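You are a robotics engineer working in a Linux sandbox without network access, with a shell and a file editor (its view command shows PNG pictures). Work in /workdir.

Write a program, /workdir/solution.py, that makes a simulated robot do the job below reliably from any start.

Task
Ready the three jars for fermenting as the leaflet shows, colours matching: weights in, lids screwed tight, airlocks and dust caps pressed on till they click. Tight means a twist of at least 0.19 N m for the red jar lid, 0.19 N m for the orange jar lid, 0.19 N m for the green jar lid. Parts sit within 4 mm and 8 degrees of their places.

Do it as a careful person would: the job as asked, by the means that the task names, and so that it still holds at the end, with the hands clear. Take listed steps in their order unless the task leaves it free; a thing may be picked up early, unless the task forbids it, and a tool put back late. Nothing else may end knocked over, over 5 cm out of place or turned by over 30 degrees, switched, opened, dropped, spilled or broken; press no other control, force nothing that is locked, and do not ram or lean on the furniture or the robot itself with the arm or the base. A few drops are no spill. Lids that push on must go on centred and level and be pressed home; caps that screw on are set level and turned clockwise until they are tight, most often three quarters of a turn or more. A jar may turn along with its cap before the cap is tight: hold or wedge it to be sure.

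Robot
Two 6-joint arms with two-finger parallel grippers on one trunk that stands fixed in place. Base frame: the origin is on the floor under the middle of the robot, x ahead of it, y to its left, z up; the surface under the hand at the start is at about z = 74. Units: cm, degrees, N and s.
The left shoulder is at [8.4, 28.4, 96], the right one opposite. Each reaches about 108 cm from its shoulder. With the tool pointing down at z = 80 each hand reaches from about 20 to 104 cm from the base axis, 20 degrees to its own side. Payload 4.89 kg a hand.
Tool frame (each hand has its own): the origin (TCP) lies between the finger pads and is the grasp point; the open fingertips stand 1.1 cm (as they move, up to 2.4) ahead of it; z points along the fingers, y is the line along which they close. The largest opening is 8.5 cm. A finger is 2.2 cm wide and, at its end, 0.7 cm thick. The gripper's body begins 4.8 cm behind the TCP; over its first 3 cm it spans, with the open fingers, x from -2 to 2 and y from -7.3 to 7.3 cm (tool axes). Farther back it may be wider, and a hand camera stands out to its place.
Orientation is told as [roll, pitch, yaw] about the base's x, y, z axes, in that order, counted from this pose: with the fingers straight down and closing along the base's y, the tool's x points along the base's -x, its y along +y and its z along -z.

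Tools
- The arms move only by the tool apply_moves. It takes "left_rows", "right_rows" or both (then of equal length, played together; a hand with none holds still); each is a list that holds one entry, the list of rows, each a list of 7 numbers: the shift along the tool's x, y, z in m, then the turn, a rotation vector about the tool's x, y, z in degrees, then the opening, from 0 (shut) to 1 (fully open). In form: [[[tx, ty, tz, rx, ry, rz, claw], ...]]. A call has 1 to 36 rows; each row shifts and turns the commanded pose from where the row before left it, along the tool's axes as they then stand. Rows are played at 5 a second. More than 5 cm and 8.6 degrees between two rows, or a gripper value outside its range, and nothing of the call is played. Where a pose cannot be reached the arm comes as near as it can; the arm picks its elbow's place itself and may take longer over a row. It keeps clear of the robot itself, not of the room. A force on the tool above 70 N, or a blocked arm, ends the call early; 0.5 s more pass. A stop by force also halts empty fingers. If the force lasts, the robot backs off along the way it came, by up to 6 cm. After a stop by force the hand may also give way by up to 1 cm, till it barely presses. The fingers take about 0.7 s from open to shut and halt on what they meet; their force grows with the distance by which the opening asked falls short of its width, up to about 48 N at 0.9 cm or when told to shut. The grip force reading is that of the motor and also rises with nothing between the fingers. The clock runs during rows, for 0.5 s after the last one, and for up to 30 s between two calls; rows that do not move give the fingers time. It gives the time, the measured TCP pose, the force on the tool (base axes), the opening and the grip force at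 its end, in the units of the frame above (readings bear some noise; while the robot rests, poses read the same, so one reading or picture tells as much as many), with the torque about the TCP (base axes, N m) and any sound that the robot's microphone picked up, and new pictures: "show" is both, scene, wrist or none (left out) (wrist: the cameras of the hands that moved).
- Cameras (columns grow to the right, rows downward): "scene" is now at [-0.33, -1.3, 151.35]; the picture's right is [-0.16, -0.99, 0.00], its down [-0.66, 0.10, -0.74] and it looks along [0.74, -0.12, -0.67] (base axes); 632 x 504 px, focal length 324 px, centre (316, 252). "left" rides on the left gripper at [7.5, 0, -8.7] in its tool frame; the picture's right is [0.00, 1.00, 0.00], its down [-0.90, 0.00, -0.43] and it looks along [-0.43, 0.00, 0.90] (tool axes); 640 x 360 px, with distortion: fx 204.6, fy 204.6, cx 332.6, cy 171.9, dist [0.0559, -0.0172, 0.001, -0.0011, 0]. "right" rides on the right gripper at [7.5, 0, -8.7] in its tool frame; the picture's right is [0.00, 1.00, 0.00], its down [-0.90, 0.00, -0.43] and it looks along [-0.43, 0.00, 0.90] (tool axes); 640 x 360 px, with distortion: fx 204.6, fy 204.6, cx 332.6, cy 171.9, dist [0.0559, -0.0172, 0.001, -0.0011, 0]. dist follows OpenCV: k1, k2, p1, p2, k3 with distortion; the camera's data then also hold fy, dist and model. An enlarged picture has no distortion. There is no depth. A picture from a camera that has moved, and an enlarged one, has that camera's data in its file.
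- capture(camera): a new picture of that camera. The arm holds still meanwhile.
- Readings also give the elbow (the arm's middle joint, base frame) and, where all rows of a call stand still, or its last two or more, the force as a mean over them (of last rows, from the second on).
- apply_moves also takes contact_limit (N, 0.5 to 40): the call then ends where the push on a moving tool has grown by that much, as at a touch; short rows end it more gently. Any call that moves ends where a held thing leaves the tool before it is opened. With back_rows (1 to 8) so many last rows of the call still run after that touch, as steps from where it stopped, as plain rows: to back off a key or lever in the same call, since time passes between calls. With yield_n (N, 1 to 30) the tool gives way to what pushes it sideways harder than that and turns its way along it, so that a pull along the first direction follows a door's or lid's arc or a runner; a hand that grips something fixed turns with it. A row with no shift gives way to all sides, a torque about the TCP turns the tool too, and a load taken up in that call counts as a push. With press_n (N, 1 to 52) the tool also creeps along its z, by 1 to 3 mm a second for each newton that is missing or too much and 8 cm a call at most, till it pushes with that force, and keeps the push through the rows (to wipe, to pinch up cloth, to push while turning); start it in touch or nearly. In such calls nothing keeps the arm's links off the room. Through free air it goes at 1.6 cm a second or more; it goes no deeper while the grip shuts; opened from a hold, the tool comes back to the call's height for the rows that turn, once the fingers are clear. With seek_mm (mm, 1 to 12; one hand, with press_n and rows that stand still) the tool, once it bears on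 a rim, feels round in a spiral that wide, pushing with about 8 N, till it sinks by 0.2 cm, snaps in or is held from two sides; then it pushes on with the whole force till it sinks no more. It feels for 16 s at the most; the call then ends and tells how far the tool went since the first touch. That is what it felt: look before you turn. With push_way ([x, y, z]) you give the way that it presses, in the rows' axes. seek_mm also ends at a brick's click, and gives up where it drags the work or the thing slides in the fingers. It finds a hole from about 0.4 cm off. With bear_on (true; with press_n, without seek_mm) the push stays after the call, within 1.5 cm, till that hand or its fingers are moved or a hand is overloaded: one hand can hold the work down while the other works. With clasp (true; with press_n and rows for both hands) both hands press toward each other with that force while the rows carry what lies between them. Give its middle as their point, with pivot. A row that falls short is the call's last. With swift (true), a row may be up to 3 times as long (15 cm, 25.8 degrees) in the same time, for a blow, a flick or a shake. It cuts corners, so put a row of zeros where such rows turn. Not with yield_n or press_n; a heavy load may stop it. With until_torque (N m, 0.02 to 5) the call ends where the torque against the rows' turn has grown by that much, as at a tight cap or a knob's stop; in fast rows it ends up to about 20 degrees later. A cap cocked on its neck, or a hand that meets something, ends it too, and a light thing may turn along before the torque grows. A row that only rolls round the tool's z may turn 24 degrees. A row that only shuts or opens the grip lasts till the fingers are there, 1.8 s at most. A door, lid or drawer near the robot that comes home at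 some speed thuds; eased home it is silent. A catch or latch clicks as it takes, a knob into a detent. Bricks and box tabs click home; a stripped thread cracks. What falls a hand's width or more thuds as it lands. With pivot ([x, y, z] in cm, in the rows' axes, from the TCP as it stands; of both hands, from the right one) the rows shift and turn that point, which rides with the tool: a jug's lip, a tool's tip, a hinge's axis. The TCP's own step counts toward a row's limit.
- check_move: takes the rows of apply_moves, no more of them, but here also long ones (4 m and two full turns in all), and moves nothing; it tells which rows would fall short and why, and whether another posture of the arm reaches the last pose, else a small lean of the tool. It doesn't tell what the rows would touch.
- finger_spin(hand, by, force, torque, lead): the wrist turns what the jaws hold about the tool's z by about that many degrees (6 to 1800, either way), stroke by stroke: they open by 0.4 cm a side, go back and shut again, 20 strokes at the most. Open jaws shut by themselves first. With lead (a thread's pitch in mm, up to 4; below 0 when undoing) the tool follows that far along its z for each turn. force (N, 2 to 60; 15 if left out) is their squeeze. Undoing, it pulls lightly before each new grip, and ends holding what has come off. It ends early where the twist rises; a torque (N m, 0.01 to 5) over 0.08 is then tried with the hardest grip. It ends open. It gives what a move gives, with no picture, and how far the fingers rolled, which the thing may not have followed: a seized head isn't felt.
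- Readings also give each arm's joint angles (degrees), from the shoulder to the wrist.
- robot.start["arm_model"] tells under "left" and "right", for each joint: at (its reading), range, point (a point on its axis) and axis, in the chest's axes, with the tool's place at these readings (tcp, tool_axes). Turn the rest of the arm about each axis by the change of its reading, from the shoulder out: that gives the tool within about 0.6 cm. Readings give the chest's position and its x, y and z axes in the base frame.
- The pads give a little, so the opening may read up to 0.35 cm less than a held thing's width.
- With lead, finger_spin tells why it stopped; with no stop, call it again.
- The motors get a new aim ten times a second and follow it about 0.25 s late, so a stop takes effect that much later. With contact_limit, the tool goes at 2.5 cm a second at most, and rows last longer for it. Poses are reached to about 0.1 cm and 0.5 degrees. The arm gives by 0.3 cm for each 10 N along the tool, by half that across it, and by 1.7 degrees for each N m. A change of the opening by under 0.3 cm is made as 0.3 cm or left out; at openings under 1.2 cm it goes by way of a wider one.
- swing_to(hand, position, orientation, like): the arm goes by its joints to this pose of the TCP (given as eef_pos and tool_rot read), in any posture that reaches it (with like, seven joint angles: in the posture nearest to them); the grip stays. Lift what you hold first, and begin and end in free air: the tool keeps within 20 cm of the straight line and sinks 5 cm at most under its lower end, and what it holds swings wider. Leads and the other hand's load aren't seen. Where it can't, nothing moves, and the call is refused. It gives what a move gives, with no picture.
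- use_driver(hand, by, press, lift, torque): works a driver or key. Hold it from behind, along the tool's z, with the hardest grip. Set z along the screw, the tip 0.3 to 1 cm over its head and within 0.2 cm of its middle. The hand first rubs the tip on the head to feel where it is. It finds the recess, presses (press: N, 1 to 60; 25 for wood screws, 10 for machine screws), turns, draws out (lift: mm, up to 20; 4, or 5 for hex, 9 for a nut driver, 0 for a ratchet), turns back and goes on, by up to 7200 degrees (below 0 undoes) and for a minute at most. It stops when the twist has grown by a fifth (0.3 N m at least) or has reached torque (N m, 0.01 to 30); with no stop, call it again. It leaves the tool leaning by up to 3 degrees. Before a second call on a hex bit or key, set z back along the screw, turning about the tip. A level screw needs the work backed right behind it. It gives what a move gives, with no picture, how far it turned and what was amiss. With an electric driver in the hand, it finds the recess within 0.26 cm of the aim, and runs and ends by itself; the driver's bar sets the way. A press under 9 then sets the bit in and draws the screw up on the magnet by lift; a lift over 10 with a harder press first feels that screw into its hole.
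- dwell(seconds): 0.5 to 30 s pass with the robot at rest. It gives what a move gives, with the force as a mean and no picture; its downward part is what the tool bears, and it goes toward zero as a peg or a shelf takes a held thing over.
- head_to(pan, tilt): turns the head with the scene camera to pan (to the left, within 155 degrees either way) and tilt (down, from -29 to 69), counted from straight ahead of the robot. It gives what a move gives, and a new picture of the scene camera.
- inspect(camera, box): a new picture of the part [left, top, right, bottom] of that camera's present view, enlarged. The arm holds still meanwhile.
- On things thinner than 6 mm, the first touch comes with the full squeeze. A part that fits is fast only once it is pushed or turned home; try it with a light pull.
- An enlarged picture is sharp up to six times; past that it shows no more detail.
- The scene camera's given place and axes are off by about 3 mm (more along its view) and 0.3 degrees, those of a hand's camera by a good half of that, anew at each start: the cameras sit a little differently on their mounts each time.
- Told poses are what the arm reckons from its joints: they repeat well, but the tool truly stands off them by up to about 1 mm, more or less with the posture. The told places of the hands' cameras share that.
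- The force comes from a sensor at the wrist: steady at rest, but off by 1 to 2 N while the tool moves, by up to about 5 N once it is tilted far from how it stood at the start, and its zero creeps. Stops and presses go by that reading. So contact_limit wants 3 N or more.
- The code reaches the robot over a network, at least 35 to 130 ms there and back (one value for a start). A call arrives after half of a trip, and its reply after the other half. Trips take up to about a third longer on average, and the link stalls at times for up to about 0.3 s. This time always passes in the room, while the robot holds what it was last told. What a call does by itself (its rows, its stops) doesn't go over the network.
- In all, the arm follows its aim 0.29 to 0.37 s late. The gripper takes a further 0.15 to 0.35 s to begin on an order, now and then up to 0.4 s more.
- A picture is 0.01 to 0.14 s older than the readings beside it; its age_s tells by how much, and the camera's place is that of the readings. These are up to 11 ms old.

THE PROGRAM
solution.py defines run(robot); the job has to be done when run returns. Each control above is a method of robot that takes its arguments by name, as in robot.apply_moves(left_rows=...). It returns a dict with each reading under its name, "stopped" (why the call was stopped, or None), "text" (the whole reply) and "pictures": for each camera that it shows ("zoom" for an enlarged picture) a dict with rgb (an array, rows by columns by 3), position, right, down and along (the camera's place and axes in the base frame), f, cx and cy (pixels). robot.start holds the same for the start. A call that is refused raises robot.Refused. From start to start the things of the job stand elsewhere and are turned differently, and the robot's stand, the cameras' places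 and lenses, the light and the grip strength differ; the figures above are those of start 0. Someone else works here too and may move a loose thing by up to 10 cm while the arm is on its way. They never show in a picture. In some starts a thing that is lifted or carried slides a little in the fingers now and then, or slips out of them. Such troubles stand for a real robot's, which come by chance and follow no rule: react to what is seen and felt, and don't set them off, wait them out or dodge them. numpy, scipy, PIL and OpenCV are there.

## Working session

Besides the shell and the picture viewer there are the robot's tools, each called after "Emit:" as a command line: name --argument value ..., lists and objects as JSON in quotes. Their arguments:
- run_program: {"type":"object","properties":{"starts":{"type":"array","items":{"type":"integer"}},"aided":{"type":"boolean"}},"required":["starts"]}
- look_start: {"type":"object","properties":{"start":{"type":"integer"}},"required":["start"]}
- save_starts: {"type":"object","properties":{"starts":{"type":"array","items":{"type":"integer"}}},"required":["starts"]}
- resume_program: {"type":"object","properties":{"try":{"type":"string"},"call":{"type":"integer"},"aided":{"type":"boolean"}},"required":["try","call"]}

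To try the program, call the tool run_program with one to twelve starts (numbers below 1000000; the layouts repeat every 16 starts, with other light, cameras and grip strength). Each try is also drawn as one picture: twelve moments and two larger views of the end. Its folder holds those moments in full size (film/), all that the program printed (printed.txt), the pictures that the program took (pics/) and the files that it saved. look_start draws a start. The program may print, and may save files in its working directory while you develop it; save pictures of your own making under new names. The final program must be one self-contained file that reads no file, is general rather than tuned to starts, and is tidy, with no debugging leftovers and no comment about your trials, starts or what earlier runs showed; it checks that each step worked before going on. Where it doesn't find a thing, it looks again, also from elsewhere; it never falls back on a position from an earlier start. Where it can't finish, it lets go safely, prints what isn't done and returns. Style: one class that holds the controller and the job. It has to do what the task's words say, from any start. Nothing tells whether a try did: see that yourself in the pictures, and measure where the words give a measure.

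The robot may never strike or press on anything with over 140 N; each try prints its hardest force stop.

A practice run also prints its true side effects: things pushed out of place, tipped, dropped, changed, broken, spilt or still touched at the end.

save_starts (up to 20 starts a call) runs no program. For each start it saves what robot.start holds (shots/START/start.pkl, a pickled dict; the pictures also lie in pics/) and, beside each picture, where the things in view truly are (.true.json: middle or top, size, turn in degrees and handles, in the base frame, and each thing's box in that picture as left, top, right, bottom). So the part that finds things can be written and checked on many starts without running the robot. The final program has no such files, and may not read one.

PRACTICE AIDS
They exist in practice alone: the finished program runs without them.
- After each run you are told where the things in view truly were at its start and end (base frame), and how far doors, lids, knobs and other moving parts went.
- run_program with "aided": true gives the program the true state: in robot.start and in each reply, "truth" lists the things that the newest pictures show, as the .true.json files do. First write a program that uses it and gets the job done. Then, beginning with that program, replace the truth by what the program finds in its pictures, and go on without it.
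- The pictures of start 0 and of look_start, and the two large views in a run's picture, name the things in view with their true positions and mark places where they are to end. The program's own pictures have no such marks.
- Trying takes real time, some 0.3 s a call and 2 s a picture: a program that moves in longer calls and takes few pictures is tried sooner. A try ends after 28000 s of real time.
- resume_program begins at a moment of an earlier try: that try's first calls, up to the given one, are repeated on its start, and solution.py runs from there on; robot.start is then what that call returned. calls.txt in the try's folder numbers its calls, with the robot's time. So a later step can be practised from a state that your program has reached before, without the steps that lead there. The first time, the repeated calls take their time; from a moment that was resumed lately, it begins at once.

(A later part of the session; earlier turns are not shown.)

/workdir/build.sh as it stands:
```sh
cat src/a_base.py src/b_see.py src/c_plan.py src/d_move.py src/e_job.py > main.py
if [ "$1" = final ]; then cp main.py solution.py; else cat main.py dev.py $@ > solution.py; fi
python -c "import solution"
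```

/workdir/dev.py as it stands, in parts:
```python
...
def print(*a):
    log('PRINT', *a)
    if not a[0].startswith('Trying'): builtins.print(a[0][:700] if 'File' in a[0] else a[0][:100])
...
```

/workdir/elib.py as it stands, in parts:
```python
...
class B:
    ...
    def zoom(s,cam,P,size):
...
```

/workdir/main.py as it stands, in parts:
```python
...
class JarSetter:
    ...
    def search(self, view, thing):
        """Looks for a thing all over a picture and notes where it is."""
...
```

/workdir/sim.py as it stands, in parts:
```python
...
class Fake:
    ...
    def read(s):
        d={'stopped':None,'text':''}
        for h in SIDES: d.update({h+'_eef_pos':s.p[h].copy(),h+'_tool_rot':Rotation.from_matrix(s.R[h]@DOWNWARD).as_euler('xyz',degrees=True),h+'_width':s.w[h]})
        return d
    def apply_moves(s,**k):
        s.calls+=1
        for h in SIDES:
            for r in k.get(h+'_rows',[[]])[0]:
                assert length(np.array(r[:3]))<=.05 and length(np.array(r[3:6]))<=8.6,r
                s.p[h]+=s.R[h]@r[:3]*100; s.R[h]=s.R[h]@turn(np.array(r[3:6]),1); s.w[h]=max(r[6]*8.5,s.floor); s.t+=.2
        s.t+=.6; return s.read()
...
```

View /workdir/runs/033_start138/film.png

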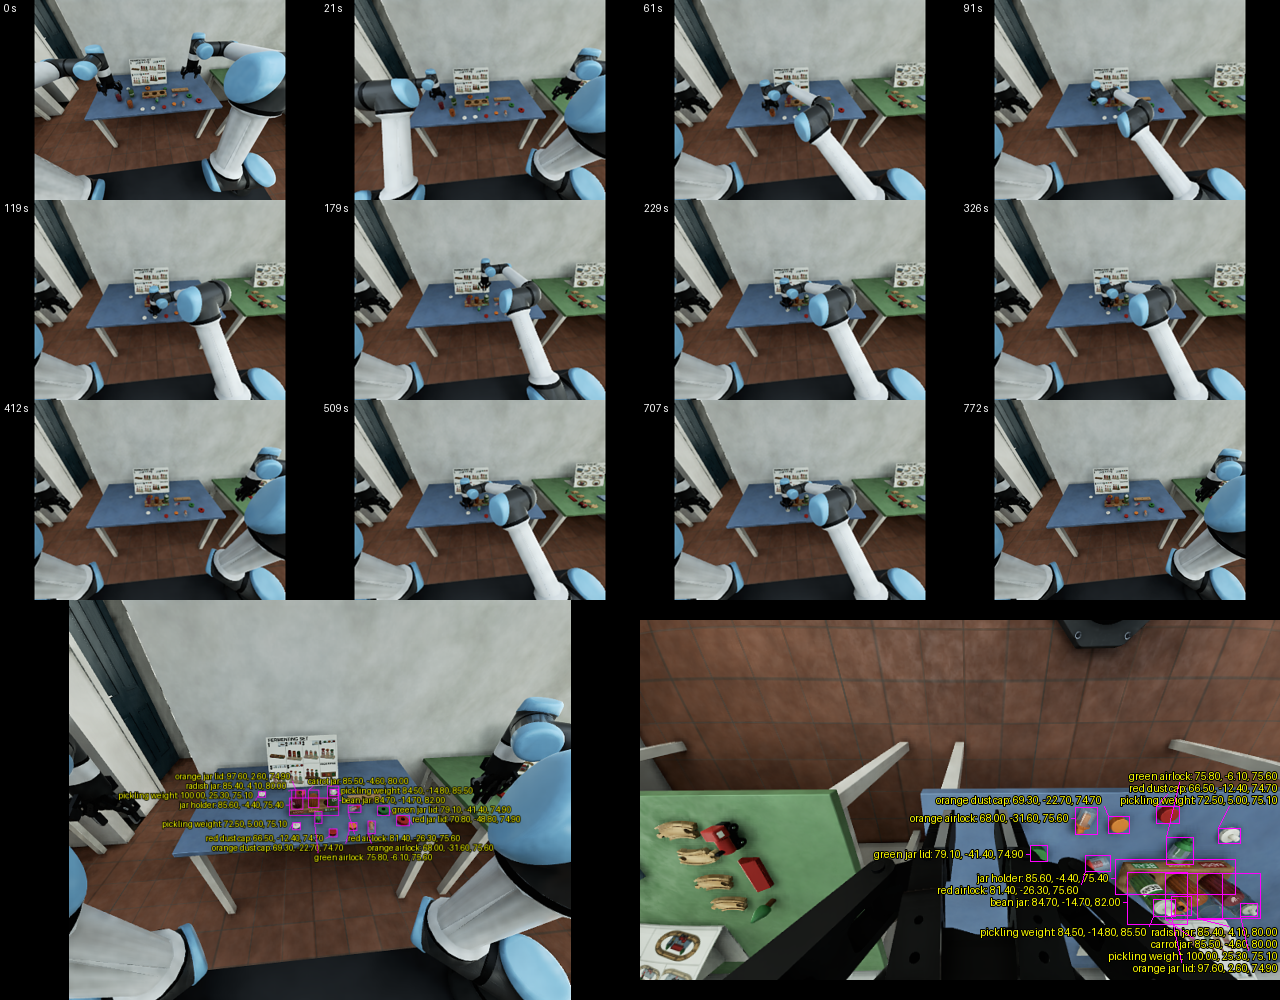

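```bash
cd /workdir; ls runs/033_start138 runs/033_start138/pics | head -80; sed -n 1,150p runs/033_start138/calls.txt | cut -c1-150; cat dev.py
```

```text
runs/033_start138:
calls.txt
film
film.png
pics
printed.txt
solution.py

runs/033_start138/pics:
000_left.json
000_left.png
000_right.json
000_right.png
000_scene.json
000_scene.png
001_zoom.json
001_zoom.png
003_zoom.json
003_zoom.png
006_scene.json
006_scene.png
007_zoom.json
007_zoom.png
008_zoom.json
008_zoom.png
009_zoom.json
009_zoom.png
012_zoom.json
012_zoom.png
014_zoom.json
014_zoom.png
018_zoom.json
018_zoom.png
024_zoom.json
024_zoom.png
030_zoom.json
030_zoom.png
035_zoom.json
035_zoom.png
038_zoom.json
038_zoom.png
045_zoom.json
045_zoom.png
051_zoom.json
051_zoom.png
054_zoom.json
054_zoom.png
057_zoom.json
057_zoom.png
063_zoom.json
063_zoom.png
069_zoom.json
069_zoom.png
072_zoom.json
072_zoom.png
075_zoom.json
075_zoom.png
081_zoom.json
081_zoom.png
088_zoom.json
088_zoom.png
090_zoom.json
090_zoom.png
091_zoom.json
091_zoom.png
092_zoom.json
092_zoom.png
095_zoom.json
095_zoom.png
097_zoom.json
097_zoom.png
101_zoom.json
101_zoom.png
105_zoom.json
105_zoom.png
108_zoom.json
108_zoom.png
113_zoom.json
113_zoom.png
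114_zoom.json
1 0.1 s inspect
2 2.4 s apply_moves
3 2.5 s inspect
4 5.9 s apply_moves
5 7.0 s head_to
6 7.2 s inspect
7 7.3 s inspect
8 7.4 s inspect
9 15.5 s apply_moves
10 15.6 s inspect
11 20.2 s apply_moves
12 20.3 s inspect
13 21.4 s apply_moves
14 24.2 s apply_moves
15 24.3 s inspect
16 26.7 s apply_moves
17 28.4 s apply_moves
18 34.2 s apply_moves
19 34.3 s inspect
20 36.0 s apply_moves
21 40.0 s apply_moves
22 41.9 s apply_moves
23 43.5 s apply_moves
24 43.6 s inspect
25 49.2 s apply_moves
26 54.9 s apply_moves
27 54.9 s inspect
28 56.0 s apply_moves
29 59.5 s apply_moves
30 59.6 s inspect
31 60.6 s apply_moves
32 62.7 s apply_moves
33 64.3 s apply_moves
34 70.0 s apply_moves
35 70.0 s inspect
36 71.8 s apply_moves
37 75.8 s apply_moves
38 77.8 s apply_moves
39 79.5 s apply_moves
40 79.6 s inspect
41 85.0 s apply_moves
42 85.1 s inspect
43 86.1 s apply_moves
44 89.0 s apply_moves
45 89.0 s inspect
46 91.2 s apply_moves
47 92.9 s apply_moves
48 98.6 s apply_moves
49 98.6 s inspect
50 100.0 s apply_moves
51 104.1 s apply_moves
52 106.1 s apply_moves
53 107.8 s apply_moves
54 107.9 s inspect
55 112.9 s apply_moves
56 113.0 s inspect
57 114.0 s apply_moves
58 116.0 s apply_moves
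59 116.1 s inspect
60 117.1 s apply_moves
61 119.2 s apply_moves
62 120.6 s apply_moves
63 124.2 s apply_moves
64 124.2 s inspect
65 125.9 s apply_moves
66 130.8 s apply_moves
67 133.3 s apply_moves
68 135.0 s apply_moves
69 135.0 s inspect
70 139.6 s apply_moves
71 139.7 s inspect
72 139.8 s inspect
73 139.9 s inspect
74 144.7 s apply_moves
75 144.8 s inspect
76 147.9 s apply_moves
77 148.0 s inspect
78 152.2 s apply_moves
79 156.9 s apply_moves
80 157.0 s inspect
81 163.1 s apply_moves
82 168.1 s apply_moves
83 168.2 s inspect
84 169.2 s apply_moves
85 171.5 s apply_moves
86 171.6 s inspect
87 173.8 s apply_moves
88 175.2 s apply_moves
89 179.2 s apply_moves
90 179.3 s inspect
91 179.6 s inspect
92 181.4 s apply_moves
93 181.5 s inspect
94 181.7 s inspect
95 183.6 s apply_moves
96 183.7 s inspect
97 183.9 s inspect
98 185.8 s apply_moves
99 185.8 s inspect
100 186.1 s inspect
101 190.1 s apply_moves
102 190.2 s inspect
103 192.4 s apply_moves
104 195.0 s apply_moves
105 196.9 s apply_moves
106 198.3 s apply_moves
107 203.4 s apply_moves
108 203.7 s inspect
109 203.8 s inspect
110 203.8 s inspect
111 209.0 s apply_moves
112 209.1 s inspect
113 211.2 s apply_moves
114 211.3 s inspect
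115 214.0 s apply_moves
116 214.1 s inspect
117 217.1 s apply_moves
118 217.1 s inspect
119 222.3 s apply_moves
120 222.4 s inspect
121 223.4 s apply_moves
122 225.7 s apply_moves
123 225.7 s inspect
124 227.9 s apply_moves
125 229.4 s apply_moves
126 233.2 s apply_moves
127 233.2 s inspect
128 233.4 s inspect
129 235.3 s apply_moves
130 235.4 s inspect
131 235.6 s inspect
132 237.4 s apply_moves
133 237.5 s inspect
134 237.7 s inspect
135 239.5 s apply_moves
136 239.6 s inspect
137 239.7 s inspect
138 243.6 s apply_moves
139 243.7 s inspect
140 245.8 s apply_moves
141 248.4 s apply_moves
142 250.4 s apply_moves
143 252.1 s apply_moves
144 257.2 s apply_moves
145 257.3 s inspect
146 257.4 s inspect
147 257.5 s inspect
148 262.6 s apply_moves
149 262.7 s inspect
150 265.8 s apply_moves


# ======================= development only =======================
import pickle, time, traceback, copy, builtins
np.set_printoptions(precision=2, suppress=True, linewidth=200)
_log = []
def log(*a): _log.append(' '.join(map(str, a)))
def print(*a):
    log('PRINT', *a)
    if not a[0].startswith('Trying'): builtins.print(a[0][:700] if 'File' in a[0] else a[0][:100])
def tname(t):
    if t.kind == 'weight': return 'pickling weight'
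    if t.kind == 'holder': return 'jar holder'
    if t.kind == 'jar': return {'red': 'radish', 'orange': 'carrot', 'green': 'bean'}[t.colour] + ' jar'
    return t.colour + {'lid': ' jar lid', 'cap': ' dust cap', 'airlock': ' airlock'}.get(t.kind, '?')
class Proxy:
    def __init__(s, r): s.r = r; s.start = r.start; s.Refused = r.Refused; s.n = 0; s.truth = []; s.zooms = 0; s.last = None
    def __getattr__(s, k):
        def f(**kw):
            s.n += 1; r = getattr(s.r, k)(**kw); s.last = r
            if k == 'inspect': s.zooms += 1
            t = r.get('truth')
            if t and r.get('pictures'): s.truth = t['things'] if isinstance(t, dict) else t
            return r
        return f
class Dev(JarSetter):
    fits = []; marks = {}
    def err(s, t):
        c = [x for x in s.robot.truth if x['name'] == tname(t)]
        if not c: return ''
        x = min(c, key=lambda x: length(x['centre'] - middle(t)))
        return f"err {middle(t) - x['centre']} tilt {np.degrees(np.arccos(np.clip(t.rot[2,2],-1,1))):.1f}/{x['tilt']}"
    def snapshot(s): return pickle.dumps({k: v for k, v in vars(s).items() if k not in ('robot', 'scene', 'state')} | dict(state={k: v for k, v in s.state.items() if k.startswith(('left', 'right'))}))
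    def play(s, hand, rows, **o):
        r = super().play(hand, rows, **o); d = s.state
        extra = [l[:200] for l in d['text'].split('\n') if not l.startswith(('left_', 'right_', 'chest', 'head pan', 'time_s')) and 'joints allow' not in l and 'stops so far' not in l]
        import sys
        f = sys._getframe(1)
        while f.f_code.co_name in ('follow',): f = f.f_back
        log(f"  #{s.robot.n} t{d['time_s']} {f.f_code.co_name} {hand[0]} n{len(rows)}", s.pose(hand), 'F', d[hand + '_ft_force'], 'M', d[hand + '_moment'], 'w', d[hand + '_width'], d[hand + '_grip_force'], {k: v for k, v in o.items() if k != 'push_way'} or '', ' / '.join(extra).replace('the force on the tool changed by as much as was asked','TOUCH'))
        return r
    def fit(s, view, thing, shifts, turns=(), pivot=None):
        f, q = super().fit(view, thing, shifts, turns, pivot)
        import sys
        fr = sys._getframe(1)
        while fr.f_code.co_name in ('fit_resting', '<genexpr>'): fr = fr.f_back
        if view.camera != 'scene':
            s.fits.append(dict(by=fr.f_code.co_name, zoom=s.robot.zooms - 1, view={k: v for k, v in vars(view).items() if k not in ('rgb', 'tints', 'shades')}, args=pickle.dumps((thing, shifts, turns, pivot)), out=pickle.dumps(f), q=q, me=s.snapshot(), truth=s.robot.truth, n=s.robot.n))
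            log(f"  fit{len(s.fits)-1} z{s.robot.zooms-1} {fr.f_code.co_name} {thing.name} q{q:.2f} d{middle(f) - middle(thing)}", s.err(f), ('prior ' + s.err(thing)) if pivot is not None else '')
        return f, q
    def take(s, p, g):
        log(f"TAKE {p.name} {middle(p)} {g.hand} {g.pose} open {g.opening:.1f} cost {g.cost:.1f} direct {g.direct}"); return super().take(p, g)
    def advance(s, kind):
        s.marks[s.robot.n] = s.snapshot(), pickle.dumps({k: v for k, v in vars(s.scene).items() if k not in ('rgb', 'tints', 'shades')}); log('ADVANCE', kind, 'call', s.robot.n); return super().advance(kind)
    def mount(s, c):
        log('MOUNT', s.load.name, c); return super().mount(c)
    def put_aside(s, *a):
        log('ASIDE', s.load.name); return super().put_aside(*a)
    def label_votes(s, v):
        r = super().label_votes(v); log('votes', r); return r
    def get_bearings(s):
        super().get_bearings(); log('cam', s.camera_error, 'missing', [p.name for p in s.missing()])
RESUME = None
def run(robot):
    J = Dev(Proxy(robot)); t = time.time()
    try:
        if RESUME:
            me, scene, start = pickle.loads(RESUME); me = pickle.loads(me); me['state'].update({k: v for k, v in robot.start.items()})
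            vars(J).update(me); J.scene = Record(**pickle.loads(scene)); J.get_bearings = lambda: None
            J.robot.start = dict(pictures={c: dict(f=204.6, cx=332.6, cy=171.9, rgb=np.zeros((504, 632, 3) if c == 'scene' else (360, 640, 3), np.uint8)) for c in ('scene', 'left', 'right')})
            J.snapshot = lambda: b''
        J.run()
    except Exception: print(traceback.format_exc()[-900:])
    finally:
        builtins.print(f"real {time.time() - t:.0f}s cpu {time.process_time():.0f}s mishaps {sum(l.startswith('PRINT') for l in _log)} slips {sum('slipped' in l for l in _log)}", {c: ''.join(p.kind[0] + ('' if p.fast else '!') for p in st) for c, st in J.stacks.items()})
        open('log.txt', 'w').write('\n'.join(_log) + '\n'); pickle.dump((J.fits, J.marks), open('fits.pkl', 'wb'))
```

```bash
cd /workdir && cat mont.py; python - <<'EOF'
import glob
from PIL import Image, ImageDraw
fs=sorted(glob.glob('runs/033_start138/pics/*zoom.png'))
sel=fs[6:26]
W,H=400,225
M=Image.new('RGB',(W*4,H*5))
for i,f in enumerate(sel):
    im=Image.open(f).convert('RGB').resize((W,H)); ImageDraw.Draw(im).text((4,4),f.split('/')[-1],fill='yellow'); M.paste(im,(W*(i%4),H*(i//4)))
M.save('v/m138.png')
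EOF
```

```text
import sys
from PIL import Image
out=sys.argv[1]; cols=int(sys.argv[2]); sc=float(sys.argv[3]); fs=sys.argv[4:]
ims=[Image.open(f).convert('RGB') for f in fs]
ims=[i.resize((int(i.width*sc),int(i.height*sc)),Image.LANCZOS) if sc!=1 else i for i in ims]
w=max(i.width for i in ims); h=max(i.height for i in ims)
M=Image.new('RGB',(w*cols,h*((len(ims)+cols-1)//cols)))
from PIL import ImageDraw
for k,i in enumerate(ims):
    M.paste(i,((k%cols)*w,(k//cols)*h)); ImageDraw.Draw(M).text(((k%cols)*w+2,(k//cols)*h+2),fs[k].split('/')[-1],fill=(255,255,0))
M.save(out)
```

View /workdir/v/m138.png

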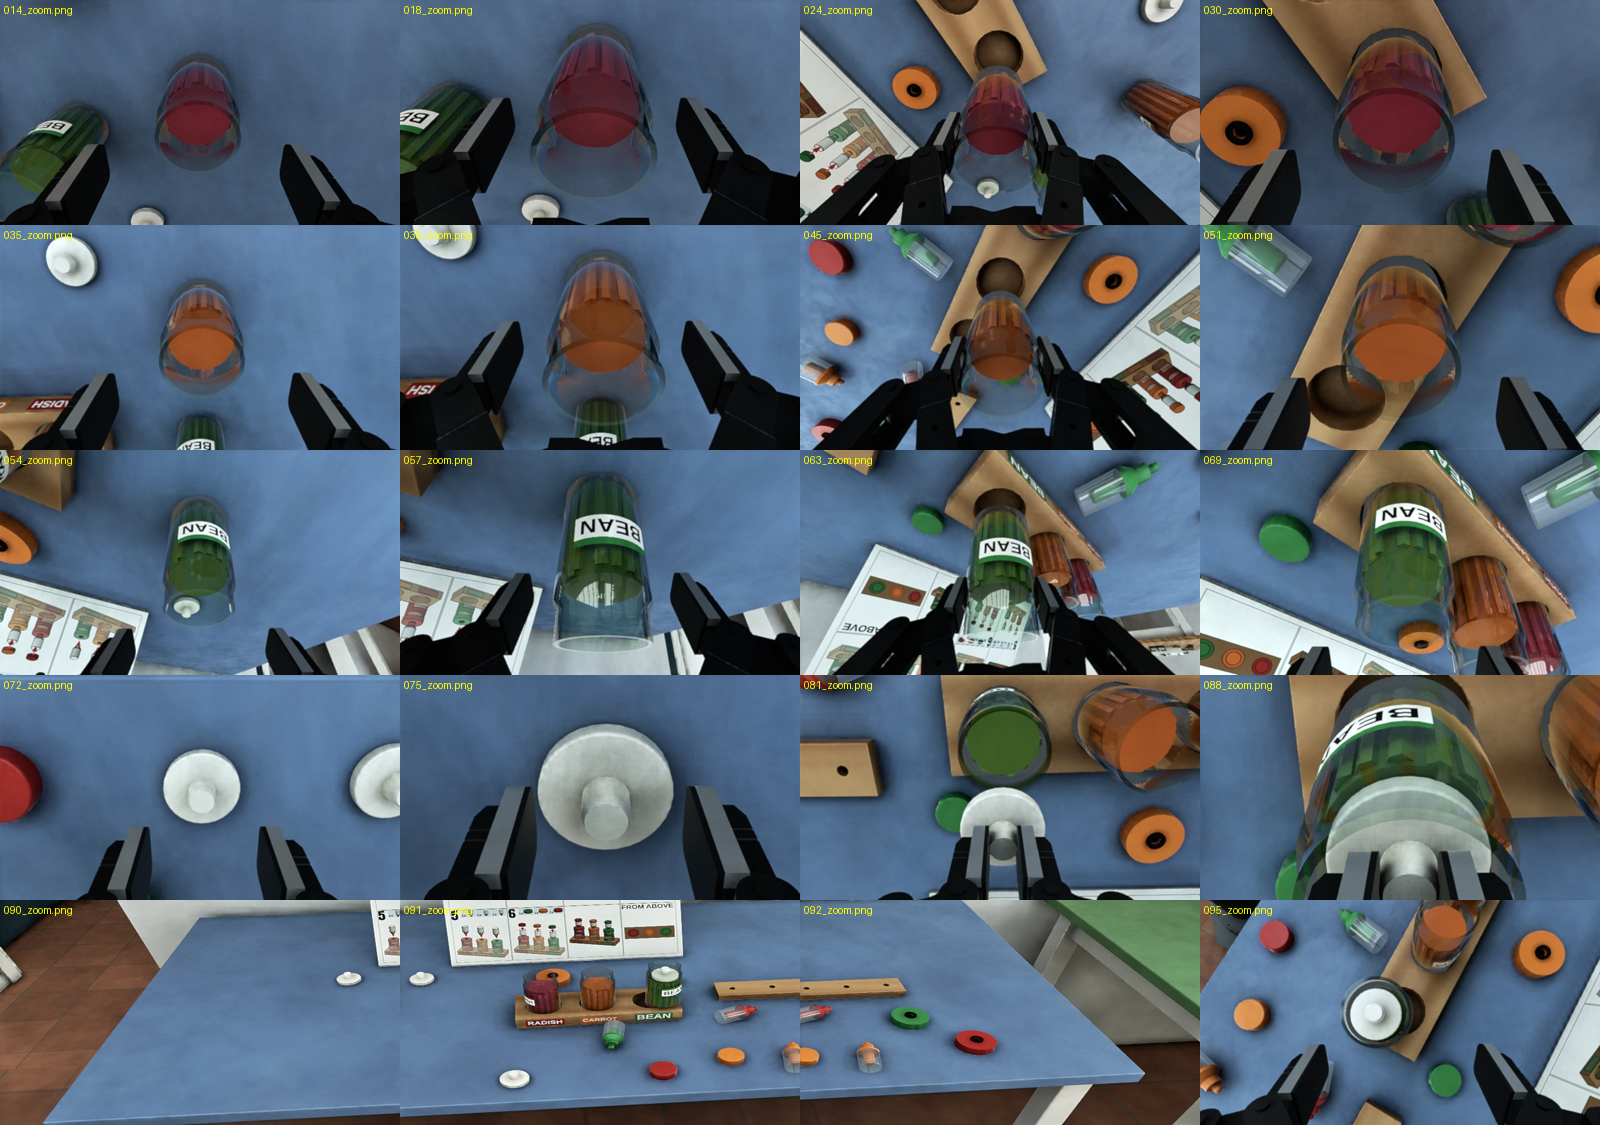

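```bash
cd /workdir && cat > solution.py <<'EOF'
import numpy as np
def run(robot):
    s=robot.start
    def show(t,d): print(t,d['time_s'],d['right_eef_pos'],d['right_tool_rot'],'F',d['right_ft_force'],'M',d['right_moment'],'w',d['right_width'],d['right_grip_force'])
    show('start',s)
    w=s['right_width']
    d=robot.apply_moves(right_rows=[[[0,0,0,0,0,0,(w+0.24)/8.5]]*4]); show('open',d)
    for i in range(4):
        d=robot.apply_moves(right_rows=[[[0,0,-0.005,0,0,0,(w+0.24)/8.5]]+[[0,0,0,0,0,0,(w+0.24)/8.5]]*3]); show('up',d)
EOF
grep -h -A8 "^MOUNT .*weight" runs/03[12]_*/log.txt | grep -v fit | head -0; python - <<'EOF'
import glob,re
rows=[]
for f in sorted(glob.glob('/workdir/runs/*/log.txt')):
    L=open(f).read().split('\n'); on=False; seq=[]
    for l in L:
        if l.startswith('MOUNT'):
            on='weight' in l; seq=[]
        elif l.startswith(('ADVANCE','TAKE')):
            if on and seq: rows.append((f.split('/')[-2],seq))
            on=False
        elif on and l.startswith('  #'):
            m=re.search(r't[\d.]+ (\w+) .* F (\[.*?\]) .* w ([\d.]+) ([\d.]+)',l)
            if m: seq.append((m[1],m[2],float(m[3]),float(m[4])))
import collections
print(len(rows))
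for r,seq in rows[-60:]:
    i=[k for k,s in enumerate(seq) if s[0]=='grip']
    if i: print(r,seq[i[0]-1][2],[seq[k][1:] for k in i],seq[min(i[-1]+1,len(seq)-1)][1:])
EOF
```

```text
306
028_start91 1.36 [('[0.9, 0.2, -0.4]', 1.56, 0.0)] ('[0.6, -0.1, -0.8]', 1.64, 0.0)
028_start91 1.36 [('[0.6, -0.2, 2.4]', 1.56, 0.0)] ('[-0.2, 0.2, 0.1]', 1.64, 0.1)
028_start92 1.36 [('[-0.3, 0.7, 0.2]', 1.6, 0.1)] ('[-0.2, -0.1, -1.1]', 1.64, 0.0)
028_start92 1.4 [('[-0.2, -0.2, 1.2]', 1.56, 0.0)] ('[0.4, -0.1, -0.8]', 1.6, 0.1)
028_start92 1.4 [('[-1.6, -0.7, 0.2]', 1.64, 0.1)] ('[-0.1, 0.3, -0.4]', 1.72, 0.0)
028_start93 1.36 [('[0.5, 0.3, 0.7]', 1.48, 0.1), ('[-0.5, 0.5, 1.2]', 1.72, 0.0)] ('[-0.4, 0.0, 0.1]', 1.76, 0.2)
028_start93 1.4 [('[-0.9, 0.3, 0.2]', 1.56, 0.0)] ('[-0.1, 0.5, 0.2]', 1.64, 0.1)
028_start93 1.36 [('[-1.0, 0.3, 2.5]', 1.56, 0.0)] ('[-0.5, 0.1, -0.5]', 1.64, 0.0)
028_start94 1.37 [('[-0.8, 0.3, 0.5]', 1.59, 0.1)] ('[0.0, 0.1, -0.6]', 1.63, 0.1)
028_start94 1.37 [('[-0.1, 0.8, 0.3]', 1.59, 0.1)] ('[-0.5, -0.1, -0.6]', 1.63, 0.1)
028_start94 1.37 [('[0.2, 0.8, 0.0]', 1.55, 0.1)] ('[0.1, 0.3, -0.5]', 1.63, 0.0)
028_start95 1.35 [('[-0.8, 0.6, 0.8]', 1.56, 0.0)] ('[0.1, 0.4, 0.1]', 1.65, 0.1)
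028_start95 1.41 [('[-0.3, -0.4, 0.5]', 1.71, 0.0)] ('[0.1, 0.2, -0.2]', 1.77, 0.0)
028_start95 1.41 [('[0.4, 0.8, 1.0]', 1.65, 0.0)] ('[-0.4, 0.1, -0.6]', 1.65, 0.1)
028_start96 1.36 [('[-1.1, 0.3, 0.2]', 1.56, 0.0)] ('[-0.1, 0.1, 0.0]', 1.61, 0.1)
028_start96 1.36 [('[-1.1, 0.2, -0.1]', 1.61, 0.0)] ('[0.5, 0.0, 0.2]', 1.63, 0.0)
028_start96 1.4 [('[-0.8, 0.5, 0.0]', 1.56, 0.1)] ('[-0.2, -0.1, -0.3]', 1.63, 0.0)
028_start98 1.4 [('[-0.1, -0.4, 0.8]', 1.56, 0.1)] ('[-0.2, -0.5, 0.6]', 1.63, 0.1)
028_start98 1.36 [('[-0.7, -1.1, 0.7]', 1.56, 0.0)] ('[0.0, -0.8, -0.6]', 1.63, 0.1)
028_start98 1.36 [('[-0.9, 0.2, 0.6]', 1.56, 0.0)] ('[-0.2, -0.4, 0.0]', 1.63, 0.1)
028_start99 1.4 [('[-0.5, -0.1, 0.5]', 1.61, 0.1)] ('[0.0, 0.3, -0.1]', 1.63, 0.1)
028_start99 1.4 [('[-0.1, 0.9, 1.2]', 1.56, 0.1)] ('[0.0, 0.2, -0.2]', 1.63, 0.0)
028_start99 1.36 [('[0.2, 0.4, 0.5]', 1.45, 0.1), ('[-0.5, 0.4, 0.8]', 1.73, 0.1)] ('[0.0, 0.7, -0.3]', 1.77, 0.0)
030_start113 1.35 [('[-1.3, 0.5, -0.5]', 1.59, 0.1)] ('[-0.6, 0.5, -0.3]', 1.65, 0.1)
030_start113 1.41 [('[-0.9, 0.3, 0.4]', 1.59, 0.0)] ('[-0.5, 0.3, 0.0]', 1.65, 0.0)
030_start113 1.35 [('[-1.1, 0.8, 0.0]', 1.53, 0.0)] ('[-0.6, 0.8, -0.8]', 1.56, 0.0)
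032_start124 1.36 [('[-0.2, -0.3, 0.1]', 1.64, 0.1)] ('[0.2, 0.7, -0.5]', 1.64, 0.1)
032_start124 1.4 [('[-0.2, 0.3, 0.3]', 1.55, 0.1)] ('[-0.1, 0.8, -1.2]', 1.61, 0.0)
032_start124 1.4 [('[-0.3, 0.8, -0.2]', 1.55, 0.1)] ('[0.4, 0.7, -0.5]', 1.64, 0.0)
032_start125 1.37 [('[-0.7, -0.7, 0.4]', 1.55, 0.1)] ('[-0.9, -0.1, -0.6]', 1.63, 0.0)
032_start125 1.41 [('[-1.1, -0.6, 0.4]', 1.59, 0.1)] ('[-0.1, 0.0, -0.9]', 1.63, 0.0)
032_start125 1.37 [('[-0.1, 0.0, 0.3]', 1.55, 0.1)] ('[-0.5, 0.0, -1.0]', 1.63, 0.1)
032_start126 1.36 [('[-0.3, -1.4, 1.6]', 1.6, 0.1)] ('[0.2, 0.2, 0.5]', 1.64, 0.1)
032_start126 1.4 [('[-0.5, -0.5, 0.7]', 1.64, 0.0)] ('[-0.4, -0.2, 0.4]', 1.64, 0.1)
032_start126 1.36 [('[0.5, 0.0, 0.8]', 1.44, 0.2), ('[0.5, 0.3, 1.4]', 1.64, 0.0)] ('[-0.4, 0.2, -0.4]', 1.72, 0.0)
032_start127 1.36 [('[-0.2, 0.2, 0.8]', 1.56, 0.0)] ('[-0.2, 0.0, -0.2]', 1.63, 0.0)
032_start127 1.36 [('[0.2, -0.1, -0.1]', 1.6, 0.0)] ('[0.6, 0.3, -1.0]', 1.63, 0.1)
032_start127 1.39 [('[0.0, -0.4, -0.5]', 1.56, 0.1)] ('[0.0, -0.1, -0.4]', 1.63, 0.1)
032_start129 1.36 [('[-0.8, 0.6, 0.3]', 1.64, 0.1)] ('[-0.9, 0.2, -0.9]', 1.64, 0.2)
032_start129 1.4 [('[-0.8, 1.2, 0.2]', 1.56, 0.0)] ('[-0.3, 0.1, -0.5]', 1.64, 0.1)
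032_start129 1.36 [('[-1.1, -0.1, -0.3]', 1.56, 0.1)] ('[-1.2, 0.4, -0.6]', 1.64, 0.1)
032_start130 1.41 [('[-1.0, -0.1, -0.1]', 1.55, 0.1)] ('[-0.5, -0.1, -1.1]', 1.64, 0.1)
032_start130 1.36 [('[-0.6, -0.2, 0.2]', 1.55, 0.0)] ('[-0.7, 0.1, -1.0]', 1.64, 0.1)
032_start130 1.41 [('[-0.5, 0.2, -0.9]', 1.51, 0.1), ('[-0.4, 0.6, -0.1]', 1.76, 0.1)] ('[0.1, 0.0, -0.6]', 1.81, 0.0)
032_start131 1.4 [('[1.1, 0.1, 0.4]', 1.61, 0.1)] ('[0.0, -0.5, -0.6]', 1.64, 0.0)
032_start131 1.4 [('[0.6, 0.1, 2.1]', 1.4, 4.1), ('[1.2, 0.4, 1.7]', 1.69, 0.1)] ('[0.1, -0.1, -0.4]', 1.77, 0.1)
032_start131 1.35 [('[0.5, -1.1, -0.2]', 1.56, 0.0)] ('[0.7, -0.7, -0.4]', 1.64, 0.2)
032_start132 1.37 [('[0.7, -0.7, 0.4]', 1.57, 0.1)] ('[0.6, -0.9, 0.2]', 1.6, 0.2)
032_start132 1.4 [('[0.1, -0.4, 0.4]', 1.4, 1.3), ('[0.0, -0.3, 0.1]', 1.67, 0.0)] ('[0.4, -0.9, -0.6]', 1.76, 0.0)
032_start132 1.4 [('[0.1, 0.0, 0.3]', 1.6, 0.1)] ('[0.0, -0.5, -0.5]', 1.64, 0.1)
032_start133 1.36 [('[-0.8, -0.6, 0.6]', 1.61, 0.1)] ('[-0.2, -0.4, 0.1]', 1.68, 0.1)
032_start133 1.36 [('[-0.7, -0.9, 1.3]', 1.61, 0.1)] ('[0.0, -0.3, 0.0]', 1.63, 0.1)
032_start133 1.4 [('[-1.1, -0.5, 1.3]', 1.56, 0.1)] ('[0.2, -0.2, -0.3]', 1.63, 0.0)
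032_start134 1.36 [('[-0.3, -0.6, 0.6]', 1.61, 0.2)] ('[-0.1, 0.8, -1.1]', 1.65, 0.0)
032_start134 1.36 [('[-0.4, 0.1, 0.2]', 1.56, 0.0)] ('[1.0, 0.7, 0.1]', 1.61, 0.0)
032_start134 1.36 [('[0.6, 0.5, 1.4]', 1.56, 0.0)] ('[0.1, 0.6, 0.0]', 1.65, 0.0)
032_start135 1.36 [('[0.0, 1.2, 1.2]', 1.6, 0.1)] ('[0.3, -0.2, 0.7]', 1.6, 0.0)
032_start135 1.4 [('[-0.1, -0.8, 0.9]', 1.56, 0.0)] ('[-0.3, 0.0, 0.1]', 1.6, 0.0)
032_start135 1.4 [('[0.0, 0.4, 1.3]', 1.56, 0.0)] ('[0.2, -0.1, 0.4]', 1.63, 0.2)
```

Emit:
resume_program --try "033_start138" --call 66 --aided true

```text
start 138: the program ran to its end; ended at 139 s after 5 calls; force stops 0; side effects: none; picture: runs/034_start138/film.png
truly, at the start (base frame, cm): jar holder middle [85.6, -4.4, 75.4], turned -89.0 degrees; radish jar middle [81.5, 31.9, 79.2], turned 137.0 degrees; pickling weight middle [66.7, -1.7, 75.1], turned 55.0 degrees; carrot jar middle [70.6, 19.7, 79.2], turned 125.0 degrees; pickling weight middle [100.0, 25.3, 75.1], turned -119.0 degrees; bean jar middle [86.3, 19.6, 79.2], turned -73.0 degrees; pickling weight middle [66.4, 8.5, 75.1], turned -94.0 degrees; red jar lid middle [70.8, -48.8, 74.9], turned -91.0 degrees; red airlock middle [81.4, -26.3, 75.6], turned 110.0 degrees; red dust cap middle [66.5, -12.4, 74.7], turned -152.0 degrees; orange jar lid middle [97.6, 2.6, 74.9], turned 111.0 degrees; orange airlock middle [68.0, -31.6, 75.6], turned 170.0 degrees; orange dust cap middle [69.3, -22.7, 74.7], turned -103.0 degrees; green jar lid middle [79.1, -41.4, 74.9], turned 176.0 degrees; green airlock middle [75.8, -6.1, 75.6], turned -9.0 degrees; green dust cap middle [94.7, -17.5, 74.7], turned -133.0 degrees
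truly, at the end (base frame, cm): jar holder middle [85.6, -4.4, 75.4], turned -89.0 degrees; radish jar middle [85.4, 4.1, 80.0], turned -163.0 degrees; pickling weight middle [85.7, -12.9, 83.5], turned 54.0 degrees; carrot jar middle [85.5, -4.6, 80.0], turned 65.0 degrees; pickling weight middle [100.0, 25.3, 75.1], turned -119.0 degrees; bean jar middle [85.7, -12.9, 80.0], turned -58.0 degrees; pickling weight middle [66.4, 8.5, 75.1], turned -94.0 degrees; red jar lid middle [70.8, -48.8, 74.9], turned -91.0 degrees; red airlock middle [81.4, -26.3, 75.6], turned 110.0 degrees; red dust cap middle [66.5, -12.4, 74.7], turned -152.0 degrees; orange jar lid middle [97.6, 2.6, 74.9], turned 111.0 degrees; orange airlock middle [68.0, -31.6, 75.6], turned 170.0 degrees; orange dust cap middle [69.3, -22.7, 74.7], turned -103.0 degrees; green jar lid middle [79.1, -41.4, 74.9], turned 176.0 degrees; green airlock middle [75.8, -6.1, 75.6], turned -9.0 degrees; green dust cap middle [94.7, -17.5, 74.7], turned -133.0 degrees
start 130.8 [85.75, -12.85, 86.33] [0.3, 0.0, -0.2] F [-0.4, 0.1, 0.7] M [0.0, -0.04, 0.0] w 1.4 44.6
open 132.5 [85.82, -12.91, 86.37] [0.2, -0.4, -0.2] F [0.1, -0.3, 0.0] M [-0.02, -0.02, -0.03] w 1.44 0.1
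up 134.6 [85.78, -12.89, 86.83] [0.2, -0.4, -0.2] F [-1.4, 0.0, 1.3] M [0.01, -0.07, -0.02] w 1.72 0.0
up 136.0 [85.78, -12.89, 87.33] [0.2, -0.4, -0.2] F [-0.5, 0.1, 0.0] M [-0.04, -0.06, -0.02] w 1.76 0.0
up 137.5 [85.79, -12.87, 87.83] [0.2, -0.4, -0.2] F [-0.7, -0.2, -0.1] M [0.03, -0.1, -0.03] w 1.76 0.1
up 138.9 [85.78, -12.87, 88.37] [0.2, -0.4, -0.2] F [-0.5, 0.0, -0.2] M [-0.01, -0.07, -0.03] w 1.76 0.1
```

```bash
cd /workdir && cat > solution.py <<'EOF'
def run(robot):
    s=robot.start
    def show(t,d): print(t,d['time_s'],d['right_eef_pos'],d['right_tool_rot'],'F',d['right_ft_force'],'M',d['right_moment'],'w',d['right_width'],d['right_grip_force'])
    show('start',s)
    print([l for l in s['text'].split('\n') if not l.startswith(('left','right','chest'))])
    for i in range(2): show('dwell',robot.dwell(seconds=0.7))
EOF
```

```text
(no output)
```

Emit:
resume_program --try "033_start138" --call 67

```text
start 138: the program ran to its end; ended at 136 s after 2 calls; force stops 0; side effects: pickle weight radish is still touched; pickle jar bean is still touched; picture: runs/035_start138/film.png
truly, at the start (base frame, cm): jar holder middle [85.6, -4.4, 75.4], turned -89.0 degrees; radish jar middle [81.5, 31.9, 79.2], turned 137.0 degrees; pickling weight middle [66.7, -1.7, 75.1], turned 55.0 degrees; carrot jar middle [70.6, 19.7, 79.2], turned 125.0 degrees; pickling weight middle [100.0, 25.3, 75.1], turned -119.0 degrees; bean jar middle [86.3, 19.6, 79.2], turned -73.0 degrees; pickling weight middle [66.4, 8.5, 75.1], turned -94.0 degrees; red jar lid middle [70.8, -48.8, 74.9], turned -91.0 degrees; red airlock middle [81.4, -26.3, 75.6], turned 110.0 degrees; red dust cap middle [66.5, -12.4, 74.7], turned -152.0 degrees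; orange jar lid middle [97.6, 2.6, 74.9], turned 111.0 degrees; orange airlock middle [68.0, -31.6, 75.6], turned 170.0 degrees; orange dust cap middle [69.3, -22.7, 74.7], turned -103.0 degrees; green jar lid middle [79.1, -41.4, 74.9], turned 176.0 degrees; green airlock middle [75.8, -6.1, 75.6], turned -9.0 degrees; green dust cap middle [94.7, -17.5, 74.7], turned -133.0 degrees
truly, at the end (base frame, cm): jar holder middle [85.6, -4.4, 75.4], turned -89.0 degrees; radish jar middle [85.4, 4.1, 80.0], turned -163.0 degrees; pickling weight middle [85.7, -12.9, 83.5], turned 54.0 degrees; carrot jar middle [85.5, -4.6, 80.0], turned 65.0 degrees; pickling weight middle [100.0, 25.3, 75.1], turned -119.0 degrees; bean jar middle [85.7, -12.9, 80.0], turned -58.0 degrees; pickling weight middle [66.4, 8.5, 75.1], turned -94.0 degrees; red airlock middle [81.4, -26.3, 75.6], turned 110.0 degrees; red dust cap middle [66.5, -12.4, 74.7], turned -152.0 degrees; orange jar lid middle [97.6, 2.6, 74.9], turned 111.0 degrees; orange airlock middle [68.0, -31.6, 75.6], turned 170.0 degrees; orange dust cap middle [69.3, -22.7, 74.7], turned -103.0 degrees; green jar lid middle [79.1, -41.4, 74.9], turned 176.0 degrees; green airlock middle [75.8, -6.1, 75.6], turned -9.0 degrees; green dust cap middle [94.7, -17.5, 74.7], turned -133.0 degrees; airlock block middle [90.0, -34.0, 74.8], turned -90.0 degrees
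start 133.3 [85.81, -12.9, 86.36] [0.3, -0.4, -0.2] F [-0.8, 0.3, 0.4] M [-0.03, -0.03, -0.01] w 1.72 0.0
['time_s: 133.3', 'head pan, tilt: [-4.9, 40.1]']
dwell 134.8 [85.81, -12.9, 86.36] [0.3, -0.4, -0.2] F [-0.8, 0.2, 0.3] M [0.0, -0.04, -0.02] w 1.72 0.1
dwell 136.0 [85.82, -12.9, 86.36] [0.3, -0.4, -0.2] F [-0.7, 0.2, 0.3] M [-0.01, -0.03, -0.02] w 1.72 0.1
```

Emit:
resume_program --try "033_start138" --call 68

```text
start 138: the program ran to its end; ended at 138 s after 2 calls; force stops 0; side effects: pickle weight radish is still touched; pickle jar bean is still touched; picture: runs/036_start138/film.png
truly, at the start (base frame, cm): jar holder middle [85.6, -4.4, 75.4], turned -89.0 degrees; radish jar middle [81.5, 31.9, 79.2], turned 137.0 degrees; pickling weight middle [66.7, -1.7, 75.1], turned 55.0 degrees; carrot jar middle [70.6, 19.7, 79.2], turned 125.0 degrees; pickling weight middle [100.0, 25.3, 75.1], turned -119.0 degrees; bean jar middle [86.3, 19.6, 79.2], turned -73.0 degrees; pickling weight middle [66.4, 8.5, 75.1], turned -94.0 degrees; red jar lid middle [70.8, -48.8, 74.9], turned -91.0 degrees; red airlock middle [81.4, -26.3, 75.6], turned 110.0 degrees; red dust cap middle [66.5, -12.4, 74.7], turned -152.0 degrees; orange jar lid middle [97.6, 2.6, 74.9], turned 111.0 degrees; orange airlock middle [68.0, -31.6, 75.6], turned 170.0 degrees; orange dust cap middle [69.3, -22.7, 74.7], turned -103.0 degrees; green jar lid middle [79.1, -41.4, 74.9], turned 176.0 degrees; green airlock middle [75.8, -6.1, 75.6], turned -9.0 degrees; green dust cap middle [94.7, -17.5, 74.7], turned -133.0 degrees
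truly, at the end (base frame, cm): jar holder middle [85.6, -4.4, 75.4], turned -89.0 degrees; radish jar middle [85.4, 4.1, 80.0], turned -163.0 degrees; pickling weight middle [85.7, -12.9, 87.5], turned 54.0 degrees; carrot jar middle [85.5, -4.6, 80.0], turned 65.0 degrees; pickling weight middle [100.0, 25.3, 75.1], turned -119.0 degrees; bean jar middle [85.7, -12.9, 84.0], turned -58.0 degrees; pickling weight middle [66.4, 8.5, 75.1], turned -94.0 degrees; red airlock middle [81.4, -26.3, 75.6], turned 110.0 degrees; red dust cap middle [66.5, -12.4, 74.7], turned -152.0 degrees; orange jar lid middle [97.6, 2.6, 74.9], turned 111.0 degrees; orange airlock middle [68.0, -31.6, 75.6], turned 170.0 degrees; orange dust cap middle [69.3, -22.7, 74.7], turned -103.0 degrees; green jar lid middle [79.1, -41.4, 74.9], turned 176.0 degrees; green airlock middle [75.8, -6.1, 75.6], turned -9.0 degrees; green dust cap middle [94.7, -17.5, 74.7], turned -133.0 degrees; airlock block middle [90.0, -34.0, 74.8], turned -90.0 degrees
start 135.0 [85.79, -12.88, 90.35] [0.3, -0.4, -0.2] F [-0.5, 0.2, -3.9] M [-0.04, -0.1, -0.03] w 1.72 0.1
['time_s: 135.0', 'head pan, tilt: [-4.9, 40.1]']
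dwell 136.2 [85.79, -12.88, 90.36] [0.3, -0.4, -0.2] F [-0.3, 0.0, -3.8] M [0.0, -0.06, -0.02] w 1.72 0.0
dwell 137.5 [85.79, -12.87, 90.35] [0.3, -0.4, -0.2] F [-0.6, -0.1, -3.6] M [0.02, -0.11, -0.02] w 1.72 0.0
```

```bash
cd /workdir && ./build.sh && python mont.py v/m147.png 3 0.8 $(ls runs/033_start147/pics/*zoom.png | tail -52 | head -9)
```

```text
(no output)
```

View /workdir/v/m147.png

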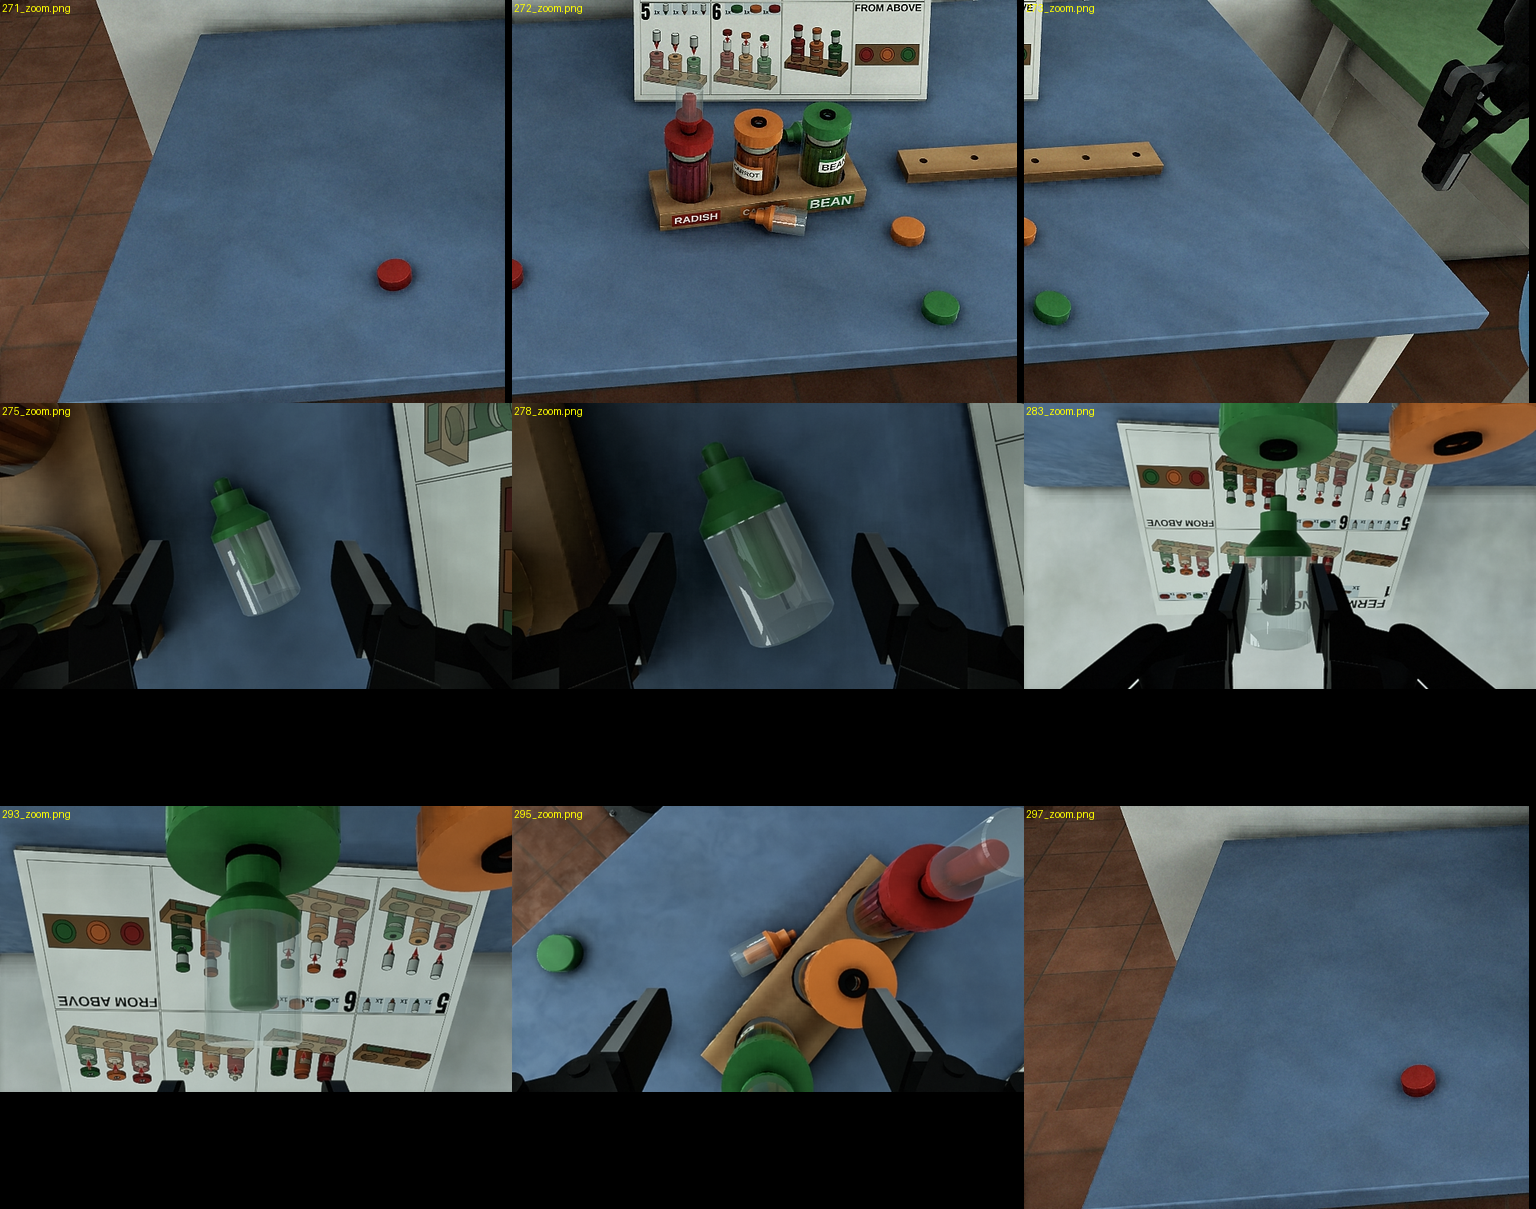

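Emit:
run_program --starts '[147]' --aided true

```text
start 147: the program ran to its end; ended at 587 s after 316 calls; force stops 0; side effects: none; picture: runs/037_start147/film.png
truly, at the start (base frame, cm): jar holder middle [86.7, -19.6, 75.4], turned -85.0 degrees; radish jar middle [105.6, 12.5, 79.2], turned 159.0 degrees; pickling weight middle [65.1, -23.8, 75.1], turned 93.0 degrees; carrot jar middle [89.8, 22.4, 79.2], turned -71.0 degrees; pickling weight middle [63.8, -10.2, 75.1], turned -179.0 degrees; bean jar middle [74.2, -20.7, 79.2], turned -44.0 degrees; pickling weight middle [82.5, 7.7, 75.1], turned -165.0 degrees; red jar lid middle [82.0, -55.8, 74.9], turned -15.0 degrees; red airlock middle [73.2, -64.8, 75.6], turned -25.0 degrees; red dust cap middle [75.5, 11.4, 74.7], turned -94.0 degrees; orange jar lid middle [95.6, -68.3, 74.9], turned -22.0 degrees; orange airlock middle [80.6, -30.6, 75.6], turned -121.0 degrees; orange dust cap middle [78.1, -36.7, 74.7], turned -1.0 degrees; green jar lid middle [98.1, -40.4, 74.9], turned -171.0 degrees; green airlock middle [97.5, -27.8, 75.6], turned -78.0 degrees; green dust cap middle [65.8, -36.7, 74.7], turned 157.0 degrees
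truly, at the end (base frame, cm): jar holder middle [86.9, -19.6, 75.4], turned -85.0 degrees; radish jar middle [86.4, -11.0, 80.0], turned 103.0 degrees; pickling weight middle [87.7, -28.0, 83.5], turned 62.0 degrees; carrot jar middle [87.1, -19.4, 80.0], turned -131.0 degrees; pickling weight middle [87.0, -19.4, 83.5], turned 167.0 degrees; bean jar middle [87.7, -27.9, 80.0], turned -76.0 degrees; pickling weight middle [86.3, -10.9, 83.5], turned 167.0 degrees; red jar lid middle [86.4, -11.0, 85.0], turned -59.0 degrees; red airlock middle [86.4, -11.0, 88.5], turned 180.0 degrees; red dust cap middle [86.4, -11.0, 91.7], turned -154.0 degrees; orange jar lid middle [87.1, -19.4, 85.0], turned -152.0 degrees; orange airlock middle [87.1, -19.4, 88.5], turned -166.0 degrees; orange dust cap middle [87.1, -19.4, 91.7], turned -1.0 degrees; green jar lid middle [87.7, -27.9, 85.0], turned 27.0 degrees; green airlock middle [87.7, -27.9, 88.5], turned -174.0 degrees; green dust cap middle [87.7, -27.9, 91.7], turned 156.0 degrees
real 751s cpu 23s mishaps 0 slips 0 {'red': 'jwlac', 'orange': 'jwlac', 'green': 'jwlac'}
```

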